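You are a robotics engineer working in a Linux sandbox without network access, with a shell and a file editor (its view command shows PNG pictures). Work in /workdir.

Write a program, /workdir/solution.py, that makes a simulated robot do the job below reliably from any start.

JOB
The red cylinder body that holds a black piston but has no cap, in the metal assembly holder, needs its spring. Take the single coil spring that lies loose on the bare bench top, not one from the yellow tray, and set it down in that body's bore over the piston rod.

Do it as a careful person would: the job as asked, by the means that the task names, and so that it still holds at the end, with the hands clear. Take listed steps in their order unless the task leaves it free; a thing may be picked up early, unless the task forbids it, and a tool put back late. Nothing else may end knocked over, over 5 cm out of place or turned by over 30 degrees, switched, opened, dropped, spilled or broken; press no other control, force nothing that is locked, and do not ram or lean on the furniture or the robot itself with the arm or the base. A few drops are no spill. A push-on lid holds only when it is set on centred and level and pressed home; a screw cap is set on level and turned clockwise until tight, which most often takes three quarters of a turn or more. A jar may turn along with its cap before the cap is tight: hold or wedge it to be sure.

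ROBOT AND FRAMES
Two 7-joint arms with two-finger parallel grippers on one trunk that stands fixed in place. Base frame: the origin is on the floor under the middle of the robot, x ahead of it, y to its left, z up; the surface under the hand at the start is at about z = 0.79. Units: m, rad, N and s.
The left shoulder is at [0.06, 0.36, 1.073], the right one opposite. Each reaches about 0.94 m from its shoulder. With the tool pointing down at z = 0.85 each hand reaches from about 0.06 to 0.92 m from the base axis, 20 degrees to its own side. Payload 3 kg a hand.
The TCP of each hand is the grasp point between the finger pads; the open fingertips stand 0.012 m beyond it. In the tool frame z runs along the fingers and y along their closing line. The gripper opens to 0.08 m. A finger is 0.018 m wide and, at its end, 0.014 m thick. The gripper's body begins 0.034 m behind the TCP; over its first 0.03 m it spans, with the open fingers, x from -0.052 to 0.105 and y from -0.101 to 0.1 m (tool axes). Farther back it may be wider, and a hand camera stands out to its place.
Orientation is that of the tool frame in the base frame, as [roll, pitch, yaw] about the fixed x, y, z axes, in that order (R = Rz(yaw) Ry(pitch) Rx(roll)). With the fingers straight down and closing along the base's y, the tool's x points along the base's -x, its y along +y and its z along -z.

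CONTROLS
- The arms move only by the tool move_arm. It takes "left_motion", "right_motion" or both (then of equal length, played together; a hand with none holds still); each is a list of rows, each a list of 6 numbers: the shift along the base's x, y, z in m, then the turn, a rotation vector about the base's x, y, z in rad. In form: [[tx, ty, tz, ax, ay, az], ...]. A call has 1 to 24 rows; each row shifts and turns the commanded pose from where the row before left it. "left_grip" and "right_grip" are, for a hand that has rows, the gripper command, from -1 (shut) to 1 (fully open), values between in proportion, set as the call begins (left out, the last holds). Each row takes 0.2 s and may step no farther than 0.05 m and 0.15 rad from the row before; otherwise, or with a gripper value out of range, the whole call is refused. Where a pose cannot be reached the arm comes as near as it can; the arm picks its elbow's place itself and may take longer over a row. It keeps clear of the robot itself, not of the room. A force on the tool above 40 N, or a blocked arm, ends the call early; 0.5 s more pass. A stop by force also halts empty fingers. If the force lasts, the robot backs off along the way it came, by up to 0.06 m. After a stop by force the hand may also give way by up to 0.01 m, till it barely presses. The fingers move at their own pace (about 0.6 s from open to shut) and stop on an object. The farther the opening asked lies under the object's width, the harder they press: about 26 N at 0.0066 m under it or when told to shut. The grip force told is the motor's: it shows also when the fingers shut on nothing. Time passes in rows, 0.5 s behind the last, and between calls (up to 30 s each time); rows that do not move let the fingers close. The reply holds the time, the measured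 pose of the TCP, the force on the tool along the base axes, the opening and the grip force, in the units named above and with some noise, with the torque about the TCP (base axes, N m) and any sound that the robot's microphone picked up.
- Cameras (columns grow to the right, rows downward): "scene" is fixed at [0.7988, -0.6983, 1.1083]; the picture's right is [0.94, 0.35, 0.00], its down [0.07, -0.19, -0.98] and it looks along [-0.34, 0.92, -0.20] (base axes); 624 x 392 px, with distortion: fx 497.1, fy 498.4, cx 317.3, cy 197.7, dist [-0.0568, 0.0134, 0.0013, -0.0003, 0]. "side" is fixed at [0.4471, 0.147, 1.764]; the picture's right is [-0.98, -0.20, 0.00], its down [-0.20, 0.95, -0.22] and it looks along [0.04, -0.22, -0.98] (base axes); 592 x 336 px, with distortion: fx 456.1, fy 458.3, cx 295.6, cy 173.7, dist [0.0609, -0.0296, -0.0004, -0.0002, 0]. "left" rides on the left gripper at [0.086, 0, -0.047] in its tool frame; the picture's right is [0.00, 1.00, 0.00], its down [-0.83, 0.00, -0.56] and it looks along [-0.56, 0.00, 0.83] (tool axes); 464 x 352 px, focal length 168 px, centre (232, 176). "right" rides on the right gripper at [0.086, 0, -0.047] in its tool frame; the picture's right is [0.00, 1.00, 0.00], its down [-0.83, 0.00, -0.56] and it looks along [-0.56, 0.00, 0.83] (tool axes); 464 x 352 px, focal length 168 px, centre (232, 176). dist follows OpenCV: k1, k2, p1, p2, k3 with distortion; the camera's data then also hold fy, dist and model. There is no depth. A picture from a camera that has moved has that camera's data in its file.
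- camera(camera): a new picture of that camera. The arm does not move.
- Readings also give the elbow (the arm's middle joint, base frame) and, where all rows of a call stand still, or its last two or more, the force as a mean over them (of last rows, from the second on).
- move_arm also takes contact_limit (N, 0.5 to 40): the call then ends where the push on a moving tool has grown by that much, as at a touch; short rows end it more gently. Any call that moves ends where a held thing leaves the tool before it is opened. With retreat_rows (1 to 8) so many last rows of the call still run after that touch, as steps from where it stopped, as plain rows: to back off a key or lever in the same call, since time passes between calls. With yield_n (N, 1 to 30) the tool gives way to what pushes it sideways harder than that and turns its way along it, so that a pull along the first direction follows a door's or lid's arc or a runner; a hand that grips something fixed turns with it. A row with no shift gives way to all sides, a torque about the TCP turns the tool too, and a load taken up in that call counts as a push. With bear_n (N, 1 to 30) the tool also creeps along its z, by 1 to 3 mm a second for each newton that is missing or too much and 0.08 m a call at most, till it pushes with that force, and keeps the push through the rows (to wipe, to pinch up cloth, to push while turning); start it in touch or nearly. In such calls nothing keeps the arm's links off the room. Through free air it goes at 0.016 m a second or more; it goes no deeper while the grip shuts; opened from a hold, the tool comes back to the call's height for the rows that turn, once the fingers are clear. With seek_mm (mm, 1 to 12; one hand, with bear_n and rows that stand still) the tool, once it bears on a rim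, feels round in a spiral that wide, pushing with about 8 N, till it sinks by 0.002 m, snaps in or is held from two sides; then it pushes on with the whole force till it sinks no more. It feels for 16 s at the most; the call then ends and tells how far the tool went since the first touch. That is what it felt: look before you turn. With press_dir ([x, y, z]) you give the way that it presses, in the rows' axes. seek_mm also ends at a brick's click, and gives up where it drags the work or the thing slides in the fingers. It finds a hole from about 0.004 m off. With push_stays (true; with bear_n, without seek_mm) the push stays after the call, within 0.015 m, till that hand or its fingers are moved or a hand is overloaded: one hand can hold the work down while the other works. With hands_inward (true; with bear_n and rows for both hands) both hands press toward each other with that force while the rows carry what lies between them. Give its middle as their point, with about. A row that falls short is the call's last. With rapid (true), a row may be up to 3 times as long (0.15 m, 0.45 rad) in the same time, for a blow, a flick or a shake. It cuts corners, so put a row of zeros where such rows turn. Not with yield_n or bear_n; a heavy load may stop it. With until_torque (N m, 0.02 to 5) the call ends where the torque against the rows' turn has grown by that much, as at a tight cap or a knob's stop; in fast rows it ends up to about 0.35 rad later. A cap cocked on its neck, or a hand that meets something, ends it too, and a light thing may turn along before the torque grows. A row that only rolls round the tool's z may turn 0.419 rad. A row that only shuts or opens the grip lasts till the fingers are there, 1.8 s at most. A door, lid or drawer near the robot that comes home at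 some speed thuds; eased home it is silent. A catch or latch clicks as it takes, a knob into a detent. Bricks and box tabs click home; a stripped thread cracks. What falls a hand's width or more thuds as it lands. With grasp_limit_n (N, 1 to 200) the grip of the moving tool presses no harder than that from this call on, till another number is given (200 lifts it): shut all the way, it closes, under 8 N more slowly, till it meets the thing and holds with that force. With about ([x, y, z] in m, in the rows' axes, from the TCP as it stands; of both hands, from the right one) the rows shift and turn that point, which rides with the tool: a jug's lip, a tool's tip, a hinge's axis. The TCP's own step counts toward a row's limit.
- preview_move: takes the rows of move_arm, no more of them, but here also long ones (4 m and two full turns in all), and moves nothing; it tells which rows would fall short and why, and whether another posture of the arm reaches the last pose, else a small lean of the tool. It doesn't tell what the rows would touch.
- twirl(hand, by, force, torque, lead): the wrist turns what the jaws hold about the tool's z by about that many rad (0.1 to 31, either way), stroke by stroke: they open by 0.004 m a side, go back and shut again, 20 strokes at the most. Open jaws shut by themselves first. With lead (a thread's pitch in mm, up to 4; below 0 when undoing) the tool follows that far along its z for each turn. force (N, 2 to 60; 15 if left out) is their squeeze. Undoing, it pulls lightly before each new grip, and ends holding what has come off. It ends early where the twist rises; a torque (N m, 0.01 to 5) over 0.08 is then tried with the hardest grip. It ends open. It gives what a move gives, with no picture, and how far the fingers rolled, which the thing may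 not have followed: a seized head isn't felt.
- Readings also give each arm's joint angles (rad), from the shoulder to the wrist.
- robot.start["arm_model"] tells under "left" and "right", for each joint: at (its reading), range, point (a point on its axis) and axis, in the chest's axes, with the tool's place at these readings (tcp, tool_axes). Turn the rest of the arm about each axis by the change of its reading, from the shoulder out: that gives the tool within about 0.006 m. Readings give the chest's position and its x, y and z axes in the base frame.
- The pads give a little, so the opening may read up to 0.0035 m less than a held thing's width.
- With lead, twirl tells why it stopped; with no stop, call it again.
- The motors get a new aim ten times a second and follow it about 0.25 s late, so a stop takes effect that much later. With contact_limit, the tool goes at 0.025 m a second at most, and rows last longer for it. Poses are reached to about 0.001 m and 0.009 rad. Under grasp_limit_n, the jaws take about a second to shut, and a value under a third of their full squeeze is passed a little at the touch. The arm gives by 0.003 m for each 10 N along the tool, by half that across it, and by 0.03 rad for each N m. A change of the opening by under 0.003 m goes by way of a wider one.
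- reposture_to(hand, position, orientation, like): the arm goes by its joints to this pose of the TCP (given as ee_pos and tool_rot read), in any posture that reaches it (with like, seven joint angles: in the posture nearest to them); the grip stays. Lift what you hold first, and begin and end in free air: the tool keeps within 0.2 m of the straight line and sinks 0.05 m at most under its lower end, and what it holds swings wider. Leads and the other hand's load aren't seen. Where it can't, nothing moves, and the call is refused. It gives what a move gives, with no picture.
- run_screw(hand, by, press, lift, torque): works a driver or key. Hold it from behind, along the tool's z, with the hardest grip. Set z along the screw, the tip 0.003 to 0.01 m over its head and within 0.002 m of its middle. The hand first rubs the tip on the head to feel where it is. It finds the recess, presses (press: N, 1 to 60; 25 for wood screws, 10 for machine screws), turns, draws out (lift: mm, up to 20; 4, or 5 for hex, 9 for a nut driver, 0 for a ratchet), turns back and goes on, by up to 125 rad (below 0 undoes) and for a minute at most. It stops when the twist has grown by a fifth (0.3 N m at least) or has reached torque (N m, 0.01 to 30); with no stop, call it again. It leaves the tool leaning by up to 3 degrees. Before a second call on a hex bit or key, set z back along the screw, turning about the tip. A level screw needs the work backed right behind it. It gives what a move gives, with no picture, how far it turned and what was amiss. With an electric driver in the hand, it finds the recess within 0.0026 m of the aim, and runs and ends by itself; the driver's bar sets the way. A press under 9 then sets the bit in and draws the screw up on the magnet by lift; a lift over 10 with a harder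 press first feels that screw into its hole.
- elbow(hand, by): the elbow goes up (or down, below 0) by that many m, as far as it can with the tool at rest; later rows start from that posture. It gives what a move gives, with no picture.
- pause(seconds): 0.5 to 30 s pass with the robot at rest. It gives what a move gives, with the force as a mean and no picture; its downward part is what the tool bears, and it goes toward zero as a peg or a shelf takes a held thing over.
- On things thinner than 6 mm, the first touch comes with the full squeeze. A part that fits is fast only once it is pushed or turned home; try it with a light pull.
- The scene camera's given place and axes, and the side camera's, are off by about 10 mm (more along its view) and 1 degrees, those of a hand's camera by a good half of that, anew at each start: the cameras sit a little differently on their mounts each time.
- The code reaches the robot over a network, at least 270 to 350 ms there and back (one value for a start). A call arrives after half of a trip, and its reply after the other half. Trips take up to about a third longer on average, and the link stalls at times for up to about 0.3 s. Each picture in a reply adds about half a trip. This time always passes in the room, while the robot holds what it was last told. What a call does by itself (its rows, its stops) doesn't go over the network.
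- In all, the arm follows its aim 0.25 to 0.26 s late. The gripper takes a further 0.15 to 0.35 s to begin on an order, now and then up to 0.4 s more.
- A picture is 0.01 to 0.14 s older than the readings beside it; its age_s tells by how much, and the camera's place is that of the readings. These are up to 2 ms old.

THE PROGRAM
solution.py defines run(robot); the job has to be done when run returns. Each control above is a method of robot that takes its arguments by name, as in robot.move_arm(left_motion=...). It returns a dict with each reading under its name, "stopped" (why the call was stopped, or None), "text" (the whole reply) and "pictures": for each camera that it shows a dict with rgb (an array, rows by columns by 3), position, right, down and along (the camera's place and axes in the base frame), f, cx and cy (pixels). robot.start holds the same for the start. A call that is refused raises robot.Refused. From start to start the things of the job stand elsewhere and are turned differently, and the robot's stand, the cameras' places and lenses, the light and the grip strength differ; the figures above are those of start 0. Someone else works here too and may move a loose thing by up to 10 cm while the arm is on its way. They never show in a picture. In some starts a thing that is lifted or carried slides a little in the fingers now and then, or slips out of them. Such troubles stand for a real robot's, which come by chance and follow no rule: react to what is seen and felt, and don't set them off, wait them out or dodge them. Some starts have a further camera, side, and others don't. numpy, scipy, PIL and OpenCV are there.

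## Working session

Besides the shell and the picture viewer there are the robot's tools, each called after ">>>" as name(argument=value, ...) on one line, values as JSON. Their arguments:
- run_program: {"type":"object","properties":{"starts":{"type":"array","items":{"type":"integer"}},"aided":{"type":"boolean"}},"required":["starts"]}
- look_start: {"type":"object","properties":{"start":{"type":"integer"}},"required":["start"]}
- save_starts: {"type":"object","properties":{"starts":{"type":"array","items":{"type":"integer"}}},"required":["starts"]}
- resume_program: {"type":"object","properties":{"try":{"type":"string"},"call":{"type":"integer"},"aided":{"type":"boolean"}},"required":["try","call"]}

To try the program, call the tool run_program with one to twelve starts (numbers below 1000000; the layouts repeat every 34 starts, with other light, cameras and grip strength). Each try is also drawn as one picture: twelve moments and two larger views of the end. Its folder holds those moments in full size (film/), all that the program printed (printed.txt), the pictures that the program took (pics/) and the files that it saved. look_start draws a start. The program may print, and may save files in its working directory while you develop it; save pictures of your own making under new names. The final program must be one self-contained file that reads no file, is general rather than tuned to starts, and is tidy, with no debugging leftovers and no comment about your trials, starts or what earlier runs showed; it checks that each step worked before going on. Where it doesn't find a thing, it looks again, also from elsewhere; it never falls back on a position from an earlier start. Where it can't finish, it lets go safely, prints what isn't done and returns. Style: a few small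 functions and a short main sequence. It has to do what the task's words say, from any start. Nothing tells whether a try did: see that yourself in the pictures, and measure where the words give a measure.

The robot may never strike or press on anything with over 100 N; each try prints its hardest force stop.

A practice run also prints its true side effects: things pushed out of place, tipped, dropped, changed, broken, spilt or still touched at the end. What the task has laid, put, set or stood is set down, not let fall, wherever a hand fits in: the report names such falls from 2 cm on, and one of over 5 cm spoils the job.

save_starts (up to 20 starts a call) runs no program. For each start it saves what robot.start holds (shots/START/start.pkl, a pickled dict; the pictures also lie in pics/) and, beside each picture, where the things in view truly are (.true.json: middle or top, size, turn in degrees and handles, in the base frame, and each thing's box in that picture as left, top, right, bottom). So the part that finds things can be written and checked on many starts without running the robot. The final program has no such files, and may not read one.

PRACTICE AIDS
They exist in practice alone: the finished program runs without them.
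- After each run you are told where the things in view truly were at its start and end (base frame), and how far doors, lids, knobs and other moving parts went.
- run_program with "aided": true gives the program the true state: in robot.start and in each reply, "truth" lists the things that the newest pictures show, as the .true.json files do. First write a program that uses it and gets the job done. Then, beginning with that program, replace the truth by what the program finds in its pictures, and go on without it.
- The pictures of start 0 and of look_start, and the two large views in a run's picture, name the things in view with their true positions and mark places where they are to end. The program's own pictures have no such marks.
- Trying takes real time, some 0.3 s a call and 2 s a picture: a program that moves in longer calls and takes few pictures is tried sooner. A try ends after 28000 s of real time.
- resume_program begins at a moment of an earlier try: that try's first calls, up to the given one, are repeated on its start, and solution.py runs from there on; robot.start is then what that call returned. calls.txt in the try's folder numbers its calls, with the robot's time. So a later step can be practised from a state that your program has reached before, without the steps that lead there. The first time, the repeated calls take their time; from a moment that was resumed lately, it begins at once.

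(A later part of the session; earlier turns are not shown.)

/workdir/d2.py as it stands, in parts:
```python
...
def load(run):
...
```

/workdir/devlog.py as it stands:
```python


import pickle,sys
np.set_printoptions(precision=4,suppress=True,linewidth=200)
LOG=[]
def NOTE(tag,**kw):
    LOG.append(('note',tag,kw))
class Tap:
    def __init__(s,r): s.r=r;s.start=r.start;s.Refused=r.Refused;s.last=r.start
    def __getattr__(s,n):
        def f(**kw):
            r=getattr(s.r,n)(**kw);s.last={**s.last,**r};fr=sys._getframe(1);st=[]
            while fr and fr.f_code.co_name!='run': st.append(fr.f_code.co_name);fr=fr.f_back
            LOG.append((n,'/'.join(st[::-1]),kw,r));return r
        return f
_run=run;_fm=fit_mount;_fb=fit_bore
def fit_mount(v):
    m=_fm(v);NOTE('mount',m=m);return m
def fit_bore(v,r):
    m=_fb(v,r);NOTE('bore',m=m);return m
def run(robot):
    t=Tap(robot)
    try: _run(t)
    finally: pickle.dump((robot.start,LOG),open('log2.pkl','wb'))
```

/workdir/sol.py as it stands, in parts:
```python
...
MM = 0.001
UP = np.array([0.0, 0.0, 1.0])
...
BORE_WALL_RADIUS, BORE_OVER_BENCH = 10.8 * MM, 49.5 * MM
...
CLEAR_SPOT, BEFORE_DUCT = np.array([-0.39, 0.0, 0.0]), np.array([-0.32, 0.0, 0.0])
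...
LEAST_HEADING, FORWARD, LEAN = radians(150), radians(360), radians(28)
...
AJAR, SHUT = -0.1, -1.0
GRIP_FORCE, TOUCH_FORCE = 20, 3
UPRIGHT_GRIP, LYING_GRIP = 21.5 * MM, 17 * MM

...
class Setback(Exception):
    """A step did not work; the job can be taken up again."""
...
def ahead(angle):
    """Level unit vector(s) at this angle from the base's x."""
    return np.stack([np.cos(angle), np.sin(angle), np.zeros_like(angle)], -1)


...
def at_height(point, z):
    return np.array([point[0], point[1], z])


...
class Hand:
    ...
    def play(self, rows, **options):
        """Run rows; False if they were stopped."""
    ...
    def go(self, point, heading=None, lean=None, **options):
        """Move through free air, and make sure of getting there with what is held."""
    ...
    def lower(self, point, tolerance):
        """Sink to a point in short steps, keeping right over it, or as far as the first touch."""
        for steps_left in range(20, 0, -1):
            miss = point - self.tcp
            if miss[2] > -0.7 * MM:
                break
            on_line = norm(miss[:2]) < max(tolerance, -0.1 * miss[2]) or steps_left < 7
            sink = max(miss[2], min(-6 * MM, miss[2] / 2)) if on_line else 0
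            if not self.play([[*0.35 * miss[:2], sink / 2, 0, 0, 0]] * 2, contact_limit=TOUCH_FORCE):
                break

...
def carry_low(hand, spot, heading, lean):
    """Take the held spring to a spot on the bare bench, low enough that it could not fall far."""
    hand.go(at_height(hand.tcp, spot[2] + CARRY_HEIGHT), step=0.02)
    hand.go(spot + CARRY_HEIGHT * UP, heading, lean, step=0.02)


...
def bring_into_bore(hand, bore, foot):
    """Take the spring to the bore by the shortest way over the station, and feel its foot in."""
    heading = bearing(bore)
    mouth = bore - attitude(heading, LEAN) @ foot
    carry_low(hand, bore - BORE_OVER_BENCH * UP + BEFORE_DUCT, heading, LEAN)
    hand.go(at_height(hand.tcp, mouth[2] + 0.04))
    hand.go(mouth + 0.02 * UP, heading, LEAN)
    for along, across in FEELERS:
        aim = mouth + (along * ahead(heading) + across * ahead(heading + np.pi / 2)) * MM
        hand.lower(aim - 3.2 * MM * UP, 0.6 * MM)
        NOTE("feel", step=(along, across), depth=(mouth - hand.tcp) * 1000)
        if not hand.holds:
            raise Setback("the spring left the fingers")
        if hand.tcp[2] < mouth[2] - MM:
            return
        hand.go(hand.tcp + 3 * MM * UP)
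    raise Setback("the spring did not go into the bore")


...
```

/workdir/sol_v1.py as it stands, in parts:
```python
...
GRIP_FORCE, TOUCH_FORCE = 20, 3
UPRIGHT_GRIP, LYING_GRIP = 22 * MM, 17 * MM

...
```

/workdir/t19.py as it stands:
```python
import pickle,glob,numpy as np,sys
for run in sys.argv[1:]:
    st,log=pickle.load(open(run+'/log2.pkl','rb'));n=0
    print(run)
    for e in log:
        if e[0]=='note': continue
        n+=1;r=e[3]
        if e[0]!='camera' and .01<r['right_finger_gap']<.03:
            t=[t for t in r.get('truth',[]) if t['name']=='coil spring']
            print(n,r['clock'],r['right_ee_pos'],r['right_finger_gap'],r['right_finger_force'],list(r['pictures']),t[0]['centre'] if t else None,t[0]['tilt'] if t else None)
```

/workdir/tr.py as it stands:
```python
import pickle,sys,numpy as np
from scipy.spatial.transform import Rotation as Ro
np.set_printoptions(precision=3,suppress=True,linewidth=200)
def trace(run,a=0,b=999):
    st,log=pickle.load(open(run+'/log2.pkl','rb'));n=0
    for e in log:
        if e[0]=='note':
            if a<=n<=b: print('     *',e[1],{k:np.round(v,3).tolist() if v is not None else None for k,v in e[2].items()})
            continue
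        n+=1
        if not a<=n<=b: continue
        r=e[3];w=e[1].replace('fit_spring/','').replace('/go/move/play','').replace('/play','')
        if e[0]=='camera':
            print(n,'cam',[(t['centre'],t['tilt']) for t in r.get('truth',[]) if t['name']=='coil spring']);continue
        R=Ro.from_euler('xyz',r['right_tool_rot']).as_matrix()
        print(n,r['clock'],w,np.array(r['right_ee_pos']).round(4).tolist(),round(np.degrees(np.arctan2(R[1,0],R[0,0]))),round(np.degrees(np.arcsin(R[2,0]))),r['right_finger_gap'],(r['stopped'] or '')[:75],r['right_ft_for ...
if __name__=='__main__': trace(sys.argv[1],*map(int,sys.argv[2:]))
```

```bash
cd /workdir && python tr.py runs/016_start43 34 50 | cut -c1-150; python tr.py runs/016_start51 24 30 | cut -c1-220;  python t19.py runs/016_start43 runs/016_start51 runs/016_start36 | awk 'NR<14 || (NR>60 && NR<110)'
```

```text
34 50.2 pick_up/grasp/travel [0.4175, -0.1402, 0.8498] -20 28 0.0361  
35 51.9 pick_up/grasp/lower [0.4165, -0.1429, 0.8306] -20 28 0.0361  
36 53.1 pick_up/grasp/lower [0.4165, -0.1429, 0.8193] -20 28 0.0361  
37 54.4 pick_up/grasp/lower [0.4167, -0.143, 0.8144] -20 28 0.0361  
38 55.7 pick_up/grasp/lower [0.4161, -0.1418, 0.8082] -20 28 0.0361  
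39 58.2 pick_up/grasp/grip [0.416, -0.1418, 0.8082] -20 28 0.0164  
40 59.4 bring_into_bore/carry_low [0.4178, -0.1425, 0.8386] -20 28 0.0164  
41 62.1 bring_into_bore/carry_low [0.5515, -0.0443, 0.8414] 21 28 0.0164  
42 63.5 bring_into_bore [0.5499, -0.0441, 0.8976] 21 28 0.0164  
43 66.9 bring_into_bore [0.8726, -0.0431, 0.88] 21 28 0.0164  
44 68.3 bring_into_bore/lower [0.8714, -0.0464, 0.865] 21 28 0.0164  
45 70.3 bring_into_bore/lower [0.8716, -0.0461, 0.8641] 21 28 0.0164  
46 71.5 bring_into_bore/lower [0.8706, -0.0454, 0.8592] 21 28 0.0164  
47 72.8 bring_into_bore/lower [0.8705, -0.0453, 0.8587] 21 28 0.0164  
48 74.0 bring_into_bore/lower [0.8716, -0.0451, 0.8587] 21 28 0.0164  
49 75.6 bring_into_bore/lower [0.8718, -0.0452, 0.8572] 21 28 0.0164 stopped in row 2 (right hand): the force on the tool changed by as much as  [-0.5
     * feel {'step': [0, 0], 'depth': [-0.402, -0.067, 0.502]}
50 76.7 bring_into_bore [0.8717, -0.0455, 0.8594] 21 28 0.0164  
24 38.5 find_spring/look_from/travel [0.7755, -0.0806, 0.9407] 21 28 0.0362  
25 41.8 find_spring/look_from/travel [0.4238, -0.1018, 1.0096] 0 10 0.0362  
26 cam [([0.402, -0.316, 0.798], 0)]
     * places {'at': [[0.4, -0.322, 0.798], [0.405, -0.309, 0.798]], 'score': [0.478, 0.458]}
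27 46.0 find_spring/inspect/look_from/travel [0.3839, -0.272, 0.9368] -65 28 0.0362  
28 47.4 find_spring/inspect/look_from/travel [0.3824, -0.271, 0.8352] -65 28 0.0362  
29 cam [([0.402, -0.316, 0.798], 0)]
     * places {'at': [[0.402, -0.316, 0.798]], 'score': [0.535]}
     * read {'ring': [0.403, -0.315, 0.798], 'blob': [0.402, -0.316, 0.798], 'filled': 0.32899999618530273, 'stripes': 0.028999999165534973}
30 49.0 find_spring/inspect/look_from/travel [0.381, -0.266, 0.8346] -65 28 0.0362  
runs/016_start43
39 58.2 [0.416, -0.1418, 0.8082] 0.0164 20.1 [] [0.418, -0.143, 0.799] 0
40 59.4 [0.4178, -0.1425, 0.8386] 0.0164 20.0 [] [0.419, -0.143, 0.829] 0
41 62.1 [0.5515, -0.0443, 0.8414] 0.0164 19.9 [] [0.553, -0.044, 0.832] 0
42 63.5 [0.5499, -0.0441, 0.8976] 0.0164 19.7 [] [0.551, -0.043, 0.888] 1
43 66.9 [0.8726, -0.0431, 0.88] 0.0164 20.3 [] [0.874, -0.043, 0.87] 0
44 68.3 [0.8714, -0.0464, 0.865] 0.0164 19.4 [] [0.873, -0.046, 0.855] 0
45 70.3 [0.8716, -0.0461, 0.8641] 0.0164 19.8 [] [0.873, -0.046, 0.855] 0
46 71.5 [0.8706, -0.0454, 0.8592] 0.0164 20.0 [] [0.872, -0.045, 0.849] 0
47 72.8 [0.8705, -0.0453, 0.8587] 0.0164 19.9 [] [0.872, -0.045, 0.849] 0
48 74.0 [0.8716, -0.0451, 0.8587] 0.0164 20.7 [] [0.873, -0.045, 0.849] 0
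49 75.6 [0.8718, -0.0452, 0.8572] 0.0164 19.9 [] [0.873, -0.045, 0.847] 1
50 76.7 [0.8717, -0.0455, 0.8594] 0.0164 20.2 [] [0.873, -0.045, 0.85] 1
98 138.0 [0.8686, -0.0443, 0.86] 0.0164 20.0 [] [0.87, -0.044, 0.85] 0
99 139.2 [0.8727, -0.0454, 0.8596] 0.0164 20.2 [] [0.874, -0.045, 0.85] 0
100 140.7 [0.8735, -0.0461, 0.8603] 0.0164 20.5 [] [0.875, -0.046, 0.851] 0
101 142.2 [0.874, -0.046, 0.8571] 0.0164 20.1 [] [0.876, -0.045, 0.848] 0
102 143.2 [0.8739, -0.0465, 0.8601] 0.0164 19.8 [] [0.876, -0.046, 0.85] 0
103 144.5 [0.8706, -0.0465, 0.8602] 0.0164 20.0 [] [0.872, -0.046, 0.851] 0
104 145.8 [0.8701, -0.048, 0.8609] 0.0164 20.1 [] [0.872, -0.047, 0.851] 0
105 147.4 [0.8699, -0.0479, 0.857] 0.0164 20.0 [] [0.871, -0.047, 0.848] 0
106 148.6 [0.8699, -0.0488, 0.859] 0.0164 20.0 [] [0.872, -0.048, 0.849] 0
107 150.0 [0.8714, -0.047, 0.9372] 0.0164 20.0 [] [0.873, -0.046, 0.928] 1
108 154.4 [0.4818, -0.0451, 0.9431] 0.0164 20.3 [] [0.482, -0.047, 0.933] 0
109 155.9 [0.4821, -0.0453, 0.8408] 0.0164 20.2 [] [0.482, -0.047, 0.831] 0
110 157.0 [0.4825, -0.046, 0.8383] 0.0164 20.6 [] [0.482, -0.048, 0.828] 0
111 158.0 [0.481, -0.0454, 0.8382] 0.0164 20.4 [] [0.481, -0.047, 0.829] 0
112 159.1 [0.4827, -0.0457, 0.8198] 0.0164 20.3 [] [0.483, -0.048, 0.81] 0
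113 161.6 [0.4818, -0.0447, 0.8083] 0.0164 19.7 [] [0.482, -0.047, 0.799] 0
132 188.7 [0.4827, -0.0469, 0.8101] 0.0167 19.7 [] [0.482, -0.047, 0.799] 0
133 190.0 [0.4822, -0.0456, 0.8385] 0.0167 19.8 [] [0.481, -0.046, 0.827] 0
134 191.8 [0.5504, -0.0444, 0.8405] 0.0167 19.2 [] [0.55, -0.045, 0.829] 1
135 193.0 [0.5523, -0.0448, 0.8977] 0.0167 19.6 [] [0.551, -0.045, 0.886] 0
136 195.8 [0.872, -0.0479, 0.8782] 0.0167 19.4 [] [0.871, -0.048, 0.867] 0
137 197.0 [0.8729, -0.0447, 0.8785] 0.0167 20.0 [] [0.872, -0.045, 0.867] 0
138 198.3 [0.8734, -0.0439, 0.8689] 0.0167 20.0 [] [0.873, -0.044, 0.857] 0
139 199.6 [0.8729, -0.0447, 0.8624] 0.0167 19.4 [] [0.872, -0.045, 0.851] 0
140 200.9 [0.8725, -0.0445, 0.8569] 0.0167 20.2 [] [0.872, -0.045, 0.845] 0
runs/016_start51
38 59.1 [0.4027, -0.3152, 0.8112] 0.0165 17.0 [] [0.403, -0.315, 0.799] 0
39 60.5 [0.4031, -0.315, 0.8401] 0.0165 17.0 [] [0.403, -0.315, 0.827] 0
40 64.6 [0.5514, -0.0439, 0.8375] 0.0165 17.3 [] [0.552, -0.043, 0.825] 1
41 65.8 [0.5511, -0.0432, 0.9014] 0.0165 17.2 [] [0.552, -0.043, 0.889] 1
42 68.4 [0.8694, -0.0441, 0.8812] 0.0165 16.8 [] [0.87, -0.044, 0.869] 1
43 69.6 [0.8718, -0.0462, 0.8795] 0.0165 16.9 [] [0.873, -0.046, 0.867] 1
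44 70.9 [0.8726, -0.0457, 0.8699] 0.0165 17.0 [] [0.873, -0.045, 0.857] 1
45 72.1 [0.872, -0.0446, 0.8705] 0.0165 17.0 [] [0.873, -0.044, 0.858] 1
46 73.3 [0.8728, -0.0461, 0.864] 0.0165 17.4 [] [0.873, -0.046, 0.851] 1
47 74.5 [0.8721, -0.0442, 0.8642] 0.0165 17.2 [] [0.873, -0.044, 0.852] 1
48 75.7 [0.873, -0.0447, 0.8644] 0.0165 17.3 [] [0.874, -0.044, 0.852] 1
49 76.9 [0.8717, -0.0445, 0.8635] 0.0165 17.5 [] [0.873, -0.044, 0.851] 1
50 78.3 [0.8709, -0.0437, 0.8602] 0.0165 16.6 [] [0.871, -0.043, 0.848] 1
51 79.4 [0.8703, -0.0445, 0.8619] 0.0165 17.0 [] [0.871, -0.044, 0.849] 1
52 80.5 [0.8726, -0.0449, 0.8624] 0.0165 16.7 [] [0.873, -0.044, 0.85] 1
53 81.8 [0.8725, -0.045, 0.8622] 0.0165 17.3 [] [0.873, -0.045, 0.85] 1
54 83.0 [0.8731, -0.0443, 0.8624] 0.0165 17.1 [] [0.874, -0.044, 0.85] 1
55 84.3 [0.8735, -0.043, 0.8602] 0.0165 17.3 [] [0.874, -0.043, 0.847] 1
56 85.3 [0.8737, -0.0439, 0.8625] 0.0165 16.4 [] [0.874, -0.043, 0.85] 1
57 86.5 [0.8705, -0.044, 0.8631] 0.0165 17.3 [] [0.871, -0.044, 0.85] 1
58 87.8 [0.8702, -0.0455, 0.8627] 0.0165 16.7 [] [0.871, -0.045, 0.85] 1
59 88.9 [0.871, -0.0449, 0.858] 0.0165 16.9 [] [0.872, -0.045, 0.845] 1
runs/016_start36
```

```bash
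cd /workdir && cat > t24.py <<'E'
import pickle,glob,numpy as np
np.set_printoptions(precision=2,suppress=True,linewidth=200)
S=[];shown=0
for run in sorted(glob.glob('runs/01[2356]*')):
    st,log=pickle.load(open(run+'/log2.pkl','rb'));p=None;prev=None
    for e in log:
        if e[0]!='move_arm' or 'right_motion' not in e[2]: continue
        r=e[3];q=np.array(r['right_ee_pos']);m=np.array(e[2]['right_motion']);d=m[:,:3].sum(0)
        if p is not None and not r['stopped']:
            err=(q-p-d)*1000;cur=(err,d*1000,'lower' in e[1],'bring' in e[1] or 'set_in' in e[1])
            if prev is not None: S.append(np.r_[cur[0],cur[1],prev[0],prev[1],cur[2],prev[2],cur[3]])
            prev=cur
        else: prev=None
        p=q
S=np.array(S)
for name,m in (('lower pick',(S[:,12]>0)&(S[:,14]==0)),('lower bore',(S[:,12]>0)&(S[:,14]>0))):
    T=S[m];T=T[abs(T[:,:3]).max(1)<6];print(name,len(T),'sd',T[:,:3].std(0),'mean',T[:,:3].mean(0))
    for k in range(3):
        A=np.c_[T[:,3:6].clip(-3,3),T[:,6:9],np.ones(len(T))];x=np.linalg.lstsq(A,T[:,k],rcond=None)[0];print('  ',k,x,round((T[:,k]-A@x).std(),2))
    for lo,hi in ((0,.01),(.01,3),(3,7),(7,50)):
        U=T[(-T[:,5]>=lo)&(-T[:,5]<hi)]
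        if len(U)>3: print('   sink',lo,hi,len(U),U[:,:3].std(0),U[:,:3].mean(0))
E
python t24.py
```

```text
lower pick 211 sd [0.6  0.56 0.63] mean [-0.02 -0.02 -0.07]
   0 [ 1.04 -0.43  0.02  0.47 -0.25 -0.06  0.05] 0.57
   1 [-0.35  0.61  0.01 -0.19  0.11 -0.09 -0.01] 0.5
   2 [ 0.03 -0.18  0.02  0.07 -0.01 -0.23  0.01] 0.6
   sink 0 0.01 15 [0.61 0.64 0.69] [ 0.19 -0.02  0.04]
   sink 0.01 3 12 [0.36 0.35 0.5 ] [-0.22 -0.19 -0.04]
   sink 3 7 85 [0.56 0.52 0.58] [-0.02 -0.03  0.09]
   sink 7 50 99 [0.65 0.59 0.64] [-0.02  0.02 -0.23]
lower bore 238 sd [0.52 0.59 0.61] mean [ 0.01 -0.01  0.03]
   0 [-0.02 -0.02  0.01 -0.21  0.1  -0.05  0.01] 0.49
   1 [-0.11  0.11  0.04 -0.06 -0.23  0.04  0.03] 0.53
   2 [-0.04 -0.04 -0.02 -0.05 -0.07 -0.32 -0.01] 0.56
   sink 0 0.01 137 [0.52 0.58 0.48] [0.04 0.03 0.01]
   sink 0.01 3 14 [0.28 0.34 0.53] [-0.17  0.08  0.32]
   sink 3 7 59 [0.51 0.45 0.6 ] [ 0.   -0.12  0.17]
   sink 7 50 28 [0.6  0.87 0.97] [-0.04 -0.05 -0.29]
```

```bash
cd /workdir && python - <<'E'
s=open('sol.py').read()
def rep(a,b):
    global s
    assert s.count(a)==1,a
    s=s.replace(a,b)
rep("if miss[2] > -0.7 * MM:","if abs(miss[2]) < 0.8 * MM:")
rep("21.5 * MM, 17","22 * MM, 17")
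rep("mouth[2] - MM:","mouth[2] - 1.3 * MM:")
open('sol.py','w').write(s)
E
cat > dev_drop.py <<'E'


def tspring(hand):
    t=[t for t in hand.robot.last['truth'] if t['name']=='coil spring']
    return (np.array(t[0]['centre']),t[0]['tilt']) if t else (None,None)
_bib=bring_into_bore;_su=stand_up;ST=dict(n=0)
def stand_up(hand,o,s):
    c,t=tspring(hand);print(' lying',((c-o)*1000).round()[:2],t,'err',((s.centre-c)*1000).round(1)[:2],'axis',round(np.degrees(s.axis)),end=' ')
    _su(hand,o,s);print('->',tspring(hand)[1])
def bring_into_bore(hand,bore,foot):
    ST['n']+=1
    if ST['n']>3: return _bib(hand,bore,foot)
    o=bore-BORE_OVER_BENCH*UP;rs=np.random.RandomState(int(abs(hand.mount[1][2])*1e7)%1000+ST['n'])
    p=o+[rs.uniform(-.45,-.31),rs.uniform(-.3,.15),0] if ST['n']<3 else o+BEFORE_DUCT
    carry_low(hand,p,FORWARD,LEAN);hand.go(at_height(hand.tcp,o[2]+rs.uniform(.06,.11)))
    d=ahead(rs.uniform(-1.8,1.8))*rs.uniform(.005,.02)
    if ST['n']==3: d=np.array([.006,0,0])
    hand.play([[*d,0,0,0]]*4,right_grip=AJAR)
    raise Setback('dropped')
E
cat sol.py dev_drop.py devlog.py > solution.py
```

```text
(no output)
```

>>> run_program(starts=[37,45,59,63,48,67], aided=true)

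```text
start 37: the program ran to its end; ended at 201 s after 152 calls; force stops 0; side effects: none; picture: runs/017_start37/film.png
truly, at the start (base frame, m): coil spring middle [0.304, -0.266, 0.798], turned -96.0 degrees; holder body bore top [0.772, -0.045, 0.82], turned -90.0 degrees; wide-bore cylinder body middle [0.631, 0.318, 0.972], turned 10.0 degrees; workpiece pallet middle [0.684, 0.35, 0.947], turned -90.0 degrees; cap feed button middle [0.54, -0.545, 0.84], slid to -0.0 (shut 0.0, open 0.004); belt switch middle [0.603, -0.545, 0.849], turned to 0.0 degrees (shut -50.0, open 50.0); spring feed button middle [0.54, -0.597, 0.84], slid to -0.0 (shut 0.0, open 0.004); air valve middle [0.603, -0.609, 0.849], turned to 90.0 degrees (shut 0.0, open 90.0); wide-bore cylinder body middle [0.772, -0.045, 0.829], turned -75.0 degrees; wide piston middle [0.773, -0.045, 0.831], turned -90.0 degrees; test button middle [0.54, -0.649, 0.84], slid to -0.0 (shut 0.0, open 0.004); workpiece pallet middle [0.858, 0.35, 0.947], turned -90.0 degrees; fallen cylinder cap middle [0.666, -0.112, 0.795], turned -70.0 degrees; main switch middle [0.603, -0.673, 0.849], turned to 90.0 degrees (shut 0.0, open 90.0); reset button middle [0.54, -0.701, 0.84], slid to -0.0 (shut 0.0, open 0.004); right clamp knob middle [0.87, 0.192, 0.805], turned to 0.0 degrees (shut 0.0, open 90.0)
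truly, at the end (base frame, m): coil spring middle [0.344, -0.25, 0.798], turned 3.0 degrees; holder body bore top [0.772, -0.045, 0.82], turned -90.0 degrees; cap feed button middle [0.54, -0.545, 0.84], slid to -0.0 (shut 0.0, open 0.004); fallen cylinder cap middle [0.666, -0.112, 0.795], turned -70.0 degrees; belt switch middle [0.603, -0.545, 0.849], turned to 0.0 degrees (shut -50.0, open 50.0); spring feed button middle [0.54, -0.597, 0.84], slid to -0.0 (shut 0.0, open 0.004); wide-bore cylinder body middle [0.631, 0.318, 0.972], turned 10.0 degrees; air valve middle [0.603, -0.609, 0.849], turned to 90.0 degrees (shut 0.0, open 90.0); test button middle [0.54, -0.649, 0.84], slid to -0.0 (shut 0.0, open 0.004); spring shuttle middle [0.805, -0.264, 0.81], slid to 0.0 (shut 0.0, open 0.069); workpiece pallet middle [0.684, 0.35, 0.947], turned -90.0 degrees
truly, parts that move: cap feed button slides from 0 (shut) to 4 (open) mm: -0 at the start, -0 to -0 on the way, -0 at the end; belt switch turns from -50 (shut) to 50 (open) degrees: 0 at the start, 0 to 0 on the way, 0 at the end; spring feed button slides from 0 (shut) to 4 (open) mm: -0 at the start, -0 to -0 on the way, -0 at the end; air valve turns from 0 (shut) to 90 (open) degrees: 90 at the start, 90 to 90 on the way, 90 at the end; test button slides from 0 (shut) to 4 (open) mm: -0 at the start, -0 to -0 on the way, -0 at the end; main switch turns from 0 (shut) to 90 (open) degrees: 90 at the start, 90 to 90 on the way, 90 at the end; reset button slides from 0 (shut) to 4 (open) mm: -0 at the start, -0 to -0 on the way, -0 at the end; right clamp knob turns from 0 (shut) to 90 (open) degrees: 0 at the start, 0 to 0 on the way, 0 at the end
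Starting over: dropped
Starting over: dropped
Starting over: the hand was stopped on its way
Starting over: the hand was stopped on its way
Starting over: the hand was stopped on its way
Starting over: the hand was stopped on its way
Starting over: the hand was stopped on its way
Starting over: the hand was stopped on its way
Starting over: the hand was stopped on its way
Starting over: the hand was stopped on its way
Starting over: the hand was stopped on its way
Starting over: the hand was stopped on its way
Not done: the spring is not set in the bore; the spring could not be brought into the bore

start 45: the program ran to its end; ended at 191 s after 158 calls; force stops 0; side effects: none; picture: runs/017_start45/film.png
truly, at the start (base frame, m): coil spring middle [0.468, -0.14, 0.798], turned -33.0 degrees; holder body bore top [0.772, -0.045, 0.82], turned -90.0 degrees; wide-bore cylinder body middle [0.631, 0.318, 0.972], turned 10.0 degrees; workpiece pallet middle [0.684, 0.35, 0.947], turned -90.0 degrees; workpiece pallet middle [0.858, 0.35, 0.947], turned -90.0 degrees; cap feed button middle [0.54, -0.545, 0.84], slid to -0.0 (shut 0.0, open 0.004); right clamp knob middle [0.87, 0.192, 0.805], turned to 0.0 degrees (shut 0.0, open 90.0); left clamp knob middle [0.863, 0.243, 0.805], turned to 0.0 degrees (shut 0.0, open 90.0); belt switch middle [0.603, -0.545, 0.849], turned to 0.0 degrees (shut -50.0, open 50.0); wide-bore cylinder body middle [0.772, -0.045, 0.829], turned -75.0 degrees; wide piston middle [0.773, -0.045, 0.831], turned -90.0 degrees; spring feed button middle [0.54, -0.597, 0.84], slid to -0.0 (shut 0.0, open 0.004); air valve middle [0.603, -0.609, 0.849], turned to 90.0 degrees (shut 0.0, open 90.0); fallen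 cylinder cap middle [0.666, -0.112, 0.795], turned -70.0 degrees; test button middle [0.54, -0.649, 0.84], slid to -0.0 (shut 0.0, open 0.004); spring shuttle middle [0.805, -0.264, 0.81], slid to 0.0 (shut 0.0, open 0.069)
truly, at the end (base frame, m): coil spring middle [0.369, -0.193, 0.798], turned -38.0 degrees; holder body bore top [0.772, -0.045, 0.82], turned -90.0 degrees; fallen cylinder cap middle [0.666, -0.112, 0.795], turned -70.0 degrees; wide-bore cylinder body middle [0.631, 0.318, 0.972], turned 10.0 degrees; wide-bore cylinder body middle [0.772, -0.045, 0.829], turned -75.0 degrees; wide piston middle [0.773, -0.045, 0.831], turned -90.0 degrees; spring shuttle middle [0.805, -0.264, 0.81], slid to 0.0 (shut 0.0, open 0.069); workpiece pallet middle [0.684, 0.35, 0.947], turned -90.0 degrees
truly, parts that move: cap feed button slides from 0 (shut) to 4 (open) mm: -0 at the start, -0 to -0 on the way, -0 at the end; right clamp knob turns from 0 (shut) to 90 (open) degrees: 0 at the start, 0 to 0 on the way, 0 at the end; left clamp knob turns from 0 (shut) to 90 (open) degrees: 0 at the start, 0 to 0 on the way, 0 at the end; belt switch turns from -50 (shut) to 50 (open) degrees: 0 at the start, 0 to 0 on the way, 0 at the end; spring feed button slides from 0 (shut) to 4 (open) mm: -0 at the start, -0 to -0 on the way, -0 at the end; air valve turns from 0 (shut) to 90 (open) degrees: 90 at the start, 90 to 90 on the way, 90 at the end; test button slides from 0 (shut) to 4 (open) mm: -0 at the start, -0 to -0 on the way, -0 at the end; spring shuttle slides from 0 (shut) to 69 (open) mm: 0 at the start, 0 to 0 on the way, 0 at the end
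Starting over: dropped
Starting over: dropped
Starting over: the hand was stopped on its way
Starting over: the hand was stopped on its way
Starting over: the hand was stopped on its way
Starting over: the hand was stopped on its way
Starting over: the hand was stopped on its way
Starting over: the hand was stopped on its way
Starting over: the hand was stopped on its way
Starting over: the hand was stopped on its way
Starting over: the hand was stopped on its way
Starting over: the hand was stopped on its way
Not done: the spring is not set in the bore; the spring could not be brought into the bore

start 59: the program ran to its end; ended at 180 s after 139 calls; force stops 0; side effects: none; picture: runs/017_start59/film.png
truly, at the start (base frame, m): coil spring middle [0.559, -0.329, 0.798], turned -112.0 degrees; holder body bore top [0.872, -0.045, 0.82], turned -90.0 degrees; wide-bore cylinder body middle [0.731, 0.318, 0.972], turned 10.0 degrees; cap feed button middle [0.64, -0.545, 0.84], slid to -0.0 (shut 0.0, open 0.004); fallen cylinder cap middle [0.766, -0.112, 0.795], turned -70.0 degrees; workpiece pallet middle [0.785, 0.35, 0.947], turned -90.0 degrees; spring feed button middle [0.64, -0.597, 0.84], slid to -0.0 (shut 0.0, open 0.004); belt switch middle [0.703, -0.545, 0.849], turned to 0.0 degrees (shut -50.0, open 50.0); wide-bore cylinder body middle [0.872, -0.045, 0.829], turned -75.0 degrees; wide piston middle [0.872, -0.045, 0.831], turned -90.0 degrees
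truly, at the end (base frame, m): coil spring middle [0.564, -0.043, 0.798], turned -80.0 degrees; holder body bore top [0.872, -0.045, 0.82], turned -90.0 degrees; fallen cylinder cap middle [0.766, -0.112, 0.795], turned -70.0 degrees; wide-bore cylinder body middle [0.872, -0.045, 0.829], turned -75.0 degrees; wide piston middle [0.872, -0.045, 0.831], turned -90.0 degrees; spring shuttle middle [0.905, -0.264, 0.81], slid to 0.0 (shut 0.0, open 0.069); wide-bore cylinder body middle [0.731, 0.318, 0.972], turned 10.0 degrees
truly, parts that move: cap feed button slides from 0 (shut) to 4 (open) mm: -0 at the start, -0 to -0 on the way, -0 at the end; spring feed button slides from 0 (shut) to 4 (open) mm: -0 at the start, -0 to -0 on the way, -0 at the end; belt switch turns from -50 (shut) to 50 (open) degrees: 0 at the start, 0 to 0 on the way, 0 at the end; spring shuttle slides from 0 (shut) to 69 (open) mm: 0 at the start, 0 to 0 on the way, 0 at the end; right clamp knob turns from 0 (shut) to 90 (open) degrees: 0 at the start, 0 to 0 on the way, 0 at the end; left clamp knob turns from 0 (shut) to 90 (open) degrees: 0 at the start, 0 to 0 on the way, 0 at the end; cap pusher slides from 0 (shut) to 70 (open) mm: 0 at the start, 0 to 0 on the way, 0 at the end; air valve turns from 0 (shut) to 90 (open) degrees: 90 at the start, 90 to 90 on the way, 90 at the end
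Starting over: dropped
Starting over: dropped
Starting over: dropped
Starting over: the hand was stopped on its way
Starting over: the hand was stopped on its way
Starting over: the hand was stopped on its way
Starting over: the hand was stopped on its way
Not done: the spring is not set in the bore; row 1 steps farther than a row can; nothing moved

start 63: the program ran to its end; ended at 151 s after 115 calls; force stops 0; side effects: none; picture: runs/017_start63/film.png
truly, at the start (base frame, m): coil spring middle [0.48, -0.067, 0.798], turned 95.0 degrees; holder body bore top [0.772, -0.095, 0.82], turned -90.0 degrees; wide-bore cylinder body middle [0.631, 0.268, 0.972], turned 10.0 degrees; workpiece pallet middle [0.685, 0.3, 0.947], turned -90.0 degrees; workpiece pallet middle [0.858, 0.3, 0.947], turned -90.0 degrees; belt switch middle [0.603, -0.595, 0.849], turned to 0.0 degrees (shut -50.0, open 50.0); cap feed button middle [0.54, -0.595, 0.84], slid to -0.0 (shut 0.0, open 0.004); left clamp knob middle [0.863, 0.193, 0.805], turned to 0.0 degrees (shut 0.0, open 90.0); right clamp knob middle [0.87, 0.142, 0.805], turned to 0.0 degrees (shut 0.0, open 90.0); spring feed button middle [0.54, -0.647, 0.84], slid to -0.0 (shut 0.0, open 0.004); fallen cylinder cap middle [0.666, -0.162, 0.795], turned -70.0 degrees; air valve middle [0.603, -0.659, 0.849], turned to 90.0 degrees (shut 0.0, open 90.0); spring shuttle middle [0.805, -0.314, 0.81], slid to 0.0 (shut 0.0, open 0.069); wide-bore cylinder body middle [0.772, -0.095, 0.829], turned -75.0 degrees; wide piston middle [0.772, -0.095, 0.831], turned -90.0 degrees; test button middle [0.54, -0.699, 0.84], slid to -0.0 (shut 0.0, open 0.004)
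truly, at the end (base frame, m): coil spring middle [0.773, -0.095, 0.832], turned 84.0 degrees; holder body bore top [0.772, -0.095, 0.82], turned -90.0 degrees; fallen cylinder cap middle [0.666, -0.162, 0.795], turned -70.0 degrees; wide-bore cylinder body middle [0.772, -0.095, 0.829], turned -75.0 degrees; wide piston middle [0.772, -0.095, 0.831], turned -90.0 degrees; spring shuttle middle [0.805, -0.314, 0.81], slid to 0.0 (shut 0.0, open 0.069); right clamp knob middle [0.87, 0.142, 0.805], turned to 0.0 degrees (shut 0.0, open 90.0); cylinder cap middle [0.973, -0.353, 0.914], turned -154.0 degrees; cylinder cap middle [0.973, -0.353, 0.904], turned 169.0 degrees; cylinder cap middle [0.973, -0.353, 0.894], turned 132.0 degrees; cylinder cap middle [0.973, -0.353, 0.884], turned 95.0 degrees; cylinder cap middle [0.973, -0.353, 0.874], turned 58.0 degrees; cylinder cap middle [0.973, -0.353, 0.865], turned 21.0 degrees; cylinder cap middle [0.973, -0.353, 0.855], turned -16.0 degrees; left clamp knob middle [0.863, 0.193, 0.805], turned to 0.0 degrees (shut 0.0, open 90.0); wide-bore cylinder body middle [0.631, 0.268, 0.972], turned 10.0 degrees
truly, parts that move: belt switch turns from -50 (shut) to 50 (open) degrees: 0 at the start, 0 to 0 on the way, 0 at the end; cap feed button slides from 0 (shut) to 4 (open) mm: -0 at the start, -0 to -0 on the way, -0 at the end; left clamp knob turns from 0 (shut) to 90 (open) degrees: 0 at the start, 0 to 0 on the way, 0 at the end; right clamp knob turns from 0 (shut) to 90 (open) degrees: 0 at the start, 0 to 0 on the way, 0 at the end; spring feed button slides from 0 (shut) to 4 (open) mm: -0 at the start, -0 to -0 on the way, -0 at the end; air valve turns from 0 (shut) to 90 (open) degrees: 90 at the start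, 90 to 90 on the way, 90 at the end; spring shuttle slides from 0 (shut) to 69 (open) mm: 0 at the start, 0 to 0 on the way, 0 at the end; test button slides from 0 (shut) to 4 (open) mm: -0 at the start, -0 to -0 on the way, -0 at the end
Starting over: dropped
Starting over: dropped
Starting over: dropped
Done: the spring sits in the bore, over the piston rod.

start 48: the program ran to its end; ended at 276 s after 184 calls; force stops 0; side effects: none; picture: runs/017_start48/film.png
truly, at the start (base frame, m): coil spring middle [0.472, 0.069, 0.798], turned -13.0 degrees; holder body bore top [0.872, -0.045, 0.82], turned -90.0 degrees; wide-bore cylinder body middle [0.731, 0.318, 0.972], turned 10.0 degrees; workpiece pallet middle [0.784, 0.35, 0.947], turned -90.0 degrees; fallen cylinder cap middle [0.766, -0.112, 0.795], turned -70.0 degrees
truly, at the end (base frame, m): coil spring middle [0.871, -0.045, 0.832], turned 169.0 degrees; holder body bore top [0.872, -0.045, 0.82], turned -90.0 degrees; wide-bore cylinder body middle [0.872, -0.045, 0.829], turned -75.0 degrees; wide piston middle [0.873, -0.045, 0.831], turned -90.0 degrees; fallen cylinder cap middle [0.766, -0.112, 0.795], turned -70.0 degrees; spring shuttle middle [0.905, -0.264, 0.81], slid to 0.0 (shut 0.0, open 0.069); right clamp knob middle [0.97, 0.192, 0.805], turned to 0.0 degrees (shut 0.0, open 90.0); cylinder cap middle [1.073, -0.303, 0.914], turned -154.0 degrees; cylinder cap middle [1.073, -0.303, 0.904], turned 169.0 degrees; cylinder cap middle [1.073, -0.303, 0.894], turned 132.0 degrees; cylinder cap middle [1.073, -0.303, 0.884], turned 95.0 degrees; left clamp knob middle [0.963, 0.243, 0.805], turned to 0.0 degrees (shut 0.0, open 90.0); wide-bore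 cylinder body middle [0.731, 0.318, 0.972], turned 10.0 degrees; cap pusher middle [1.073, -0.374, 0.835], slid to 0.0 (shut 0.0, open 0.07); workpiece pallet middle [0.784, 0.35, 0.947], turned -90.0 degrees
truly, parts that move: spring shuttle slides from 0 (shut) to 69 (open) mm: 0 at the start, 0 to 0 on the way, 0 at the end; right clamp knob turns from 0 (shut) to 90 (open) degrees: 0 at the start, 0 to 0 on the way, 0 at the end; left clamp knob turns from 0 (shut) to 90 (open) degrees: 0 at the start, 0 to 0 on the way, 0 at the end; cap pusher slides from 0 (shut) to 70 (open) mm: 0 at the start, 0 to 0 on the way, 0 at the end; cap feed button slides from 0 (shut) to 4 (open) mm: -0 at the start, -0 to -0 on the way, -0 at the end; belt switch turns from -50 (shut) to 50 (open) degrees: 0 at the start, 0 to 0 on the way, 0 at the end; station cabinet left door turns from 0 (shut) to 88 (open) degrees: 0 at the start, 0 to 0 on the way, 0 at the end
Starting over: dropped
 lying [-335.  -84.] 90 err [-0.2 -1. ] axis 11 Starting over: the spring left the fingers
Starting over: dropped
 lying [-425.   34.] 90 err [-0.9 -1.3] axis 0 -> 90
 lying [-393.   -1.] 90 err [-0.4  0.4] axis 88 -> 180
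Starting over: dropped
Done: the spring sits in the bore, over the piston rod.

start 67: the program ran to its end; ended at 295 s after 209 calls; force stops 0; side effects: none; picture: runs/017_start67/film.png
truly, at the start (base frame, m): coil spring middle [0.443, 0.075, 0.798], turned -73.0 degrees; holder body bore top [0.773, 0.005, 0.82], turned -90.0 degrees; wide-bore cylinder body middle [0.631, 0.368, 0.972], turned 10.0 degrees; workpiece pallet middle [0.685, 0.4, 0.947], turned -90.0 degrees; wide-bore cylinder body middle [0.773, 0.005, 0.829], turned -75.0 degrees; wide piston middle [0.773, 0.005, 0.831], turned -90.0 degrees; workpiece pallet middle [0.858, 0.4, 0.947], turned -90.0 degrees; fallen cylinder cap middle [0.666, -0.062, 0.795], turned -70.0 degrees; belt switch middle [0.603, -0.495, 0.849], turned to 0.0 degrees (shut -50.0, open 50.0); cap feed button middle [0.54, -0.495, 0.84], slid to -0.0 (shut 0.0, open 0.004); spring shuttle middle [0.805, -0.214, 0.81], slid to 0.0 (shut 0.0, open 0.069); right clamp knob middle [0.87, 0.242, 0.805], turned to 0.0 degrees (shut 0.0, open 90.0); left clamp knob middle [0.863, 0.293, 0.805], turned to 0.0 degrees (shut 0.0, open 90.0); spring feed button middle [0.54, -0.547, 0.84], slid to -0.0 (shut 0.0, open 0.004); air valve middle [0.603, -0.559, 0.849], turned to 90.0 degrees (shut 0.0, open 90.0)
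truly, at the end (base frame, m): coil spring middle [0.772, 0.006, 0.832], turned 36.0 degrees; holder body bore top [0.773, 0.005, 0.82], turned -90.0 degrees; fallen cylinder cap middle [0.666, -0.062, 0.795], turned -70.0 degrees; wide-bore cylinder body middle [0.773, 0.005, 0.829], turned -75.0 degrees; wide piston middle [0.772, 0.006, 0.831], turned -90.0 degrees; spring shuttle middle [0.805, -0.214, 0.81], slid to 0.0 (shut 0.0, open 0.069); right clamp knob middle [0.87, 0.242, 0.805], turned to 0.0 degrees (shut 0.0, open 90.0); wide-bore cylinder body middle [0.631, 0.368, 0.972], turned 10.0 degrees; left clamp knob middle [0.863, 0.293, 0.805], turned to 0.0 degrees (shut 0.0, open 90.0); cap pusher middle [0.973, -0.325, 0.835], slid to 0.0 (shut 0.0, open 0.07); workpiece pallet middle [0.685, 0.4, 0.947], turned -90.0 degrees
truly, parts that move: belt switch turns from -50 (shut) to 50 (open) degrees: 0 at the start, 0 to 0 on the way, 0 at the end; cap feed button slides from 0 (shut) to 4 (open) mm: -0 at the start, -0 to -0 on the way, -0 at the end; spring shuttle slides from 0 (shut) to 69 (open) mm: 0 at the start, 0 to 0 on the way, 0 at the end; right clamp knob turns from 0 (shut) to 90 (open) degrees: 0 at the start, 0 to 0 on the way, 0 at the end; left clamp knob turns from 0 (shut) to 90 (open) degrees: 0 at the start, 0 to 0 on the way, 0 at the end; spring feed button slides from 0 (shut) to 4 (open) mm: -0 at the start, -0 to -0 on the way, -0 at the end; air valve turns from 0 (shut) to 90 (open) degrees: 90 at the start, 90 to 90 on the way, 90 at the end; cap pusher slides from 0 (shut) to 70 (open) mm: 0 at the start, 0 to 0 on the way, 0 at the end
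Starting over: dropped
Starting over: dropped
 lying [-441. -117.] 90 err [-0.8 -0.4] axis -9 -> 90
 lying [-387.   -1.] 90 err [0.3 0.9] axis 89 -> 0
Starting over: dropped
 lying [-314.  -36.] 90 err [0.5 0.3] axis 85 -> 90
 lying [-388.    0.] 90 err [1.4 0.4] axis 86 -> 0
Done: the spring sits in the bore, over the piston rod.
```

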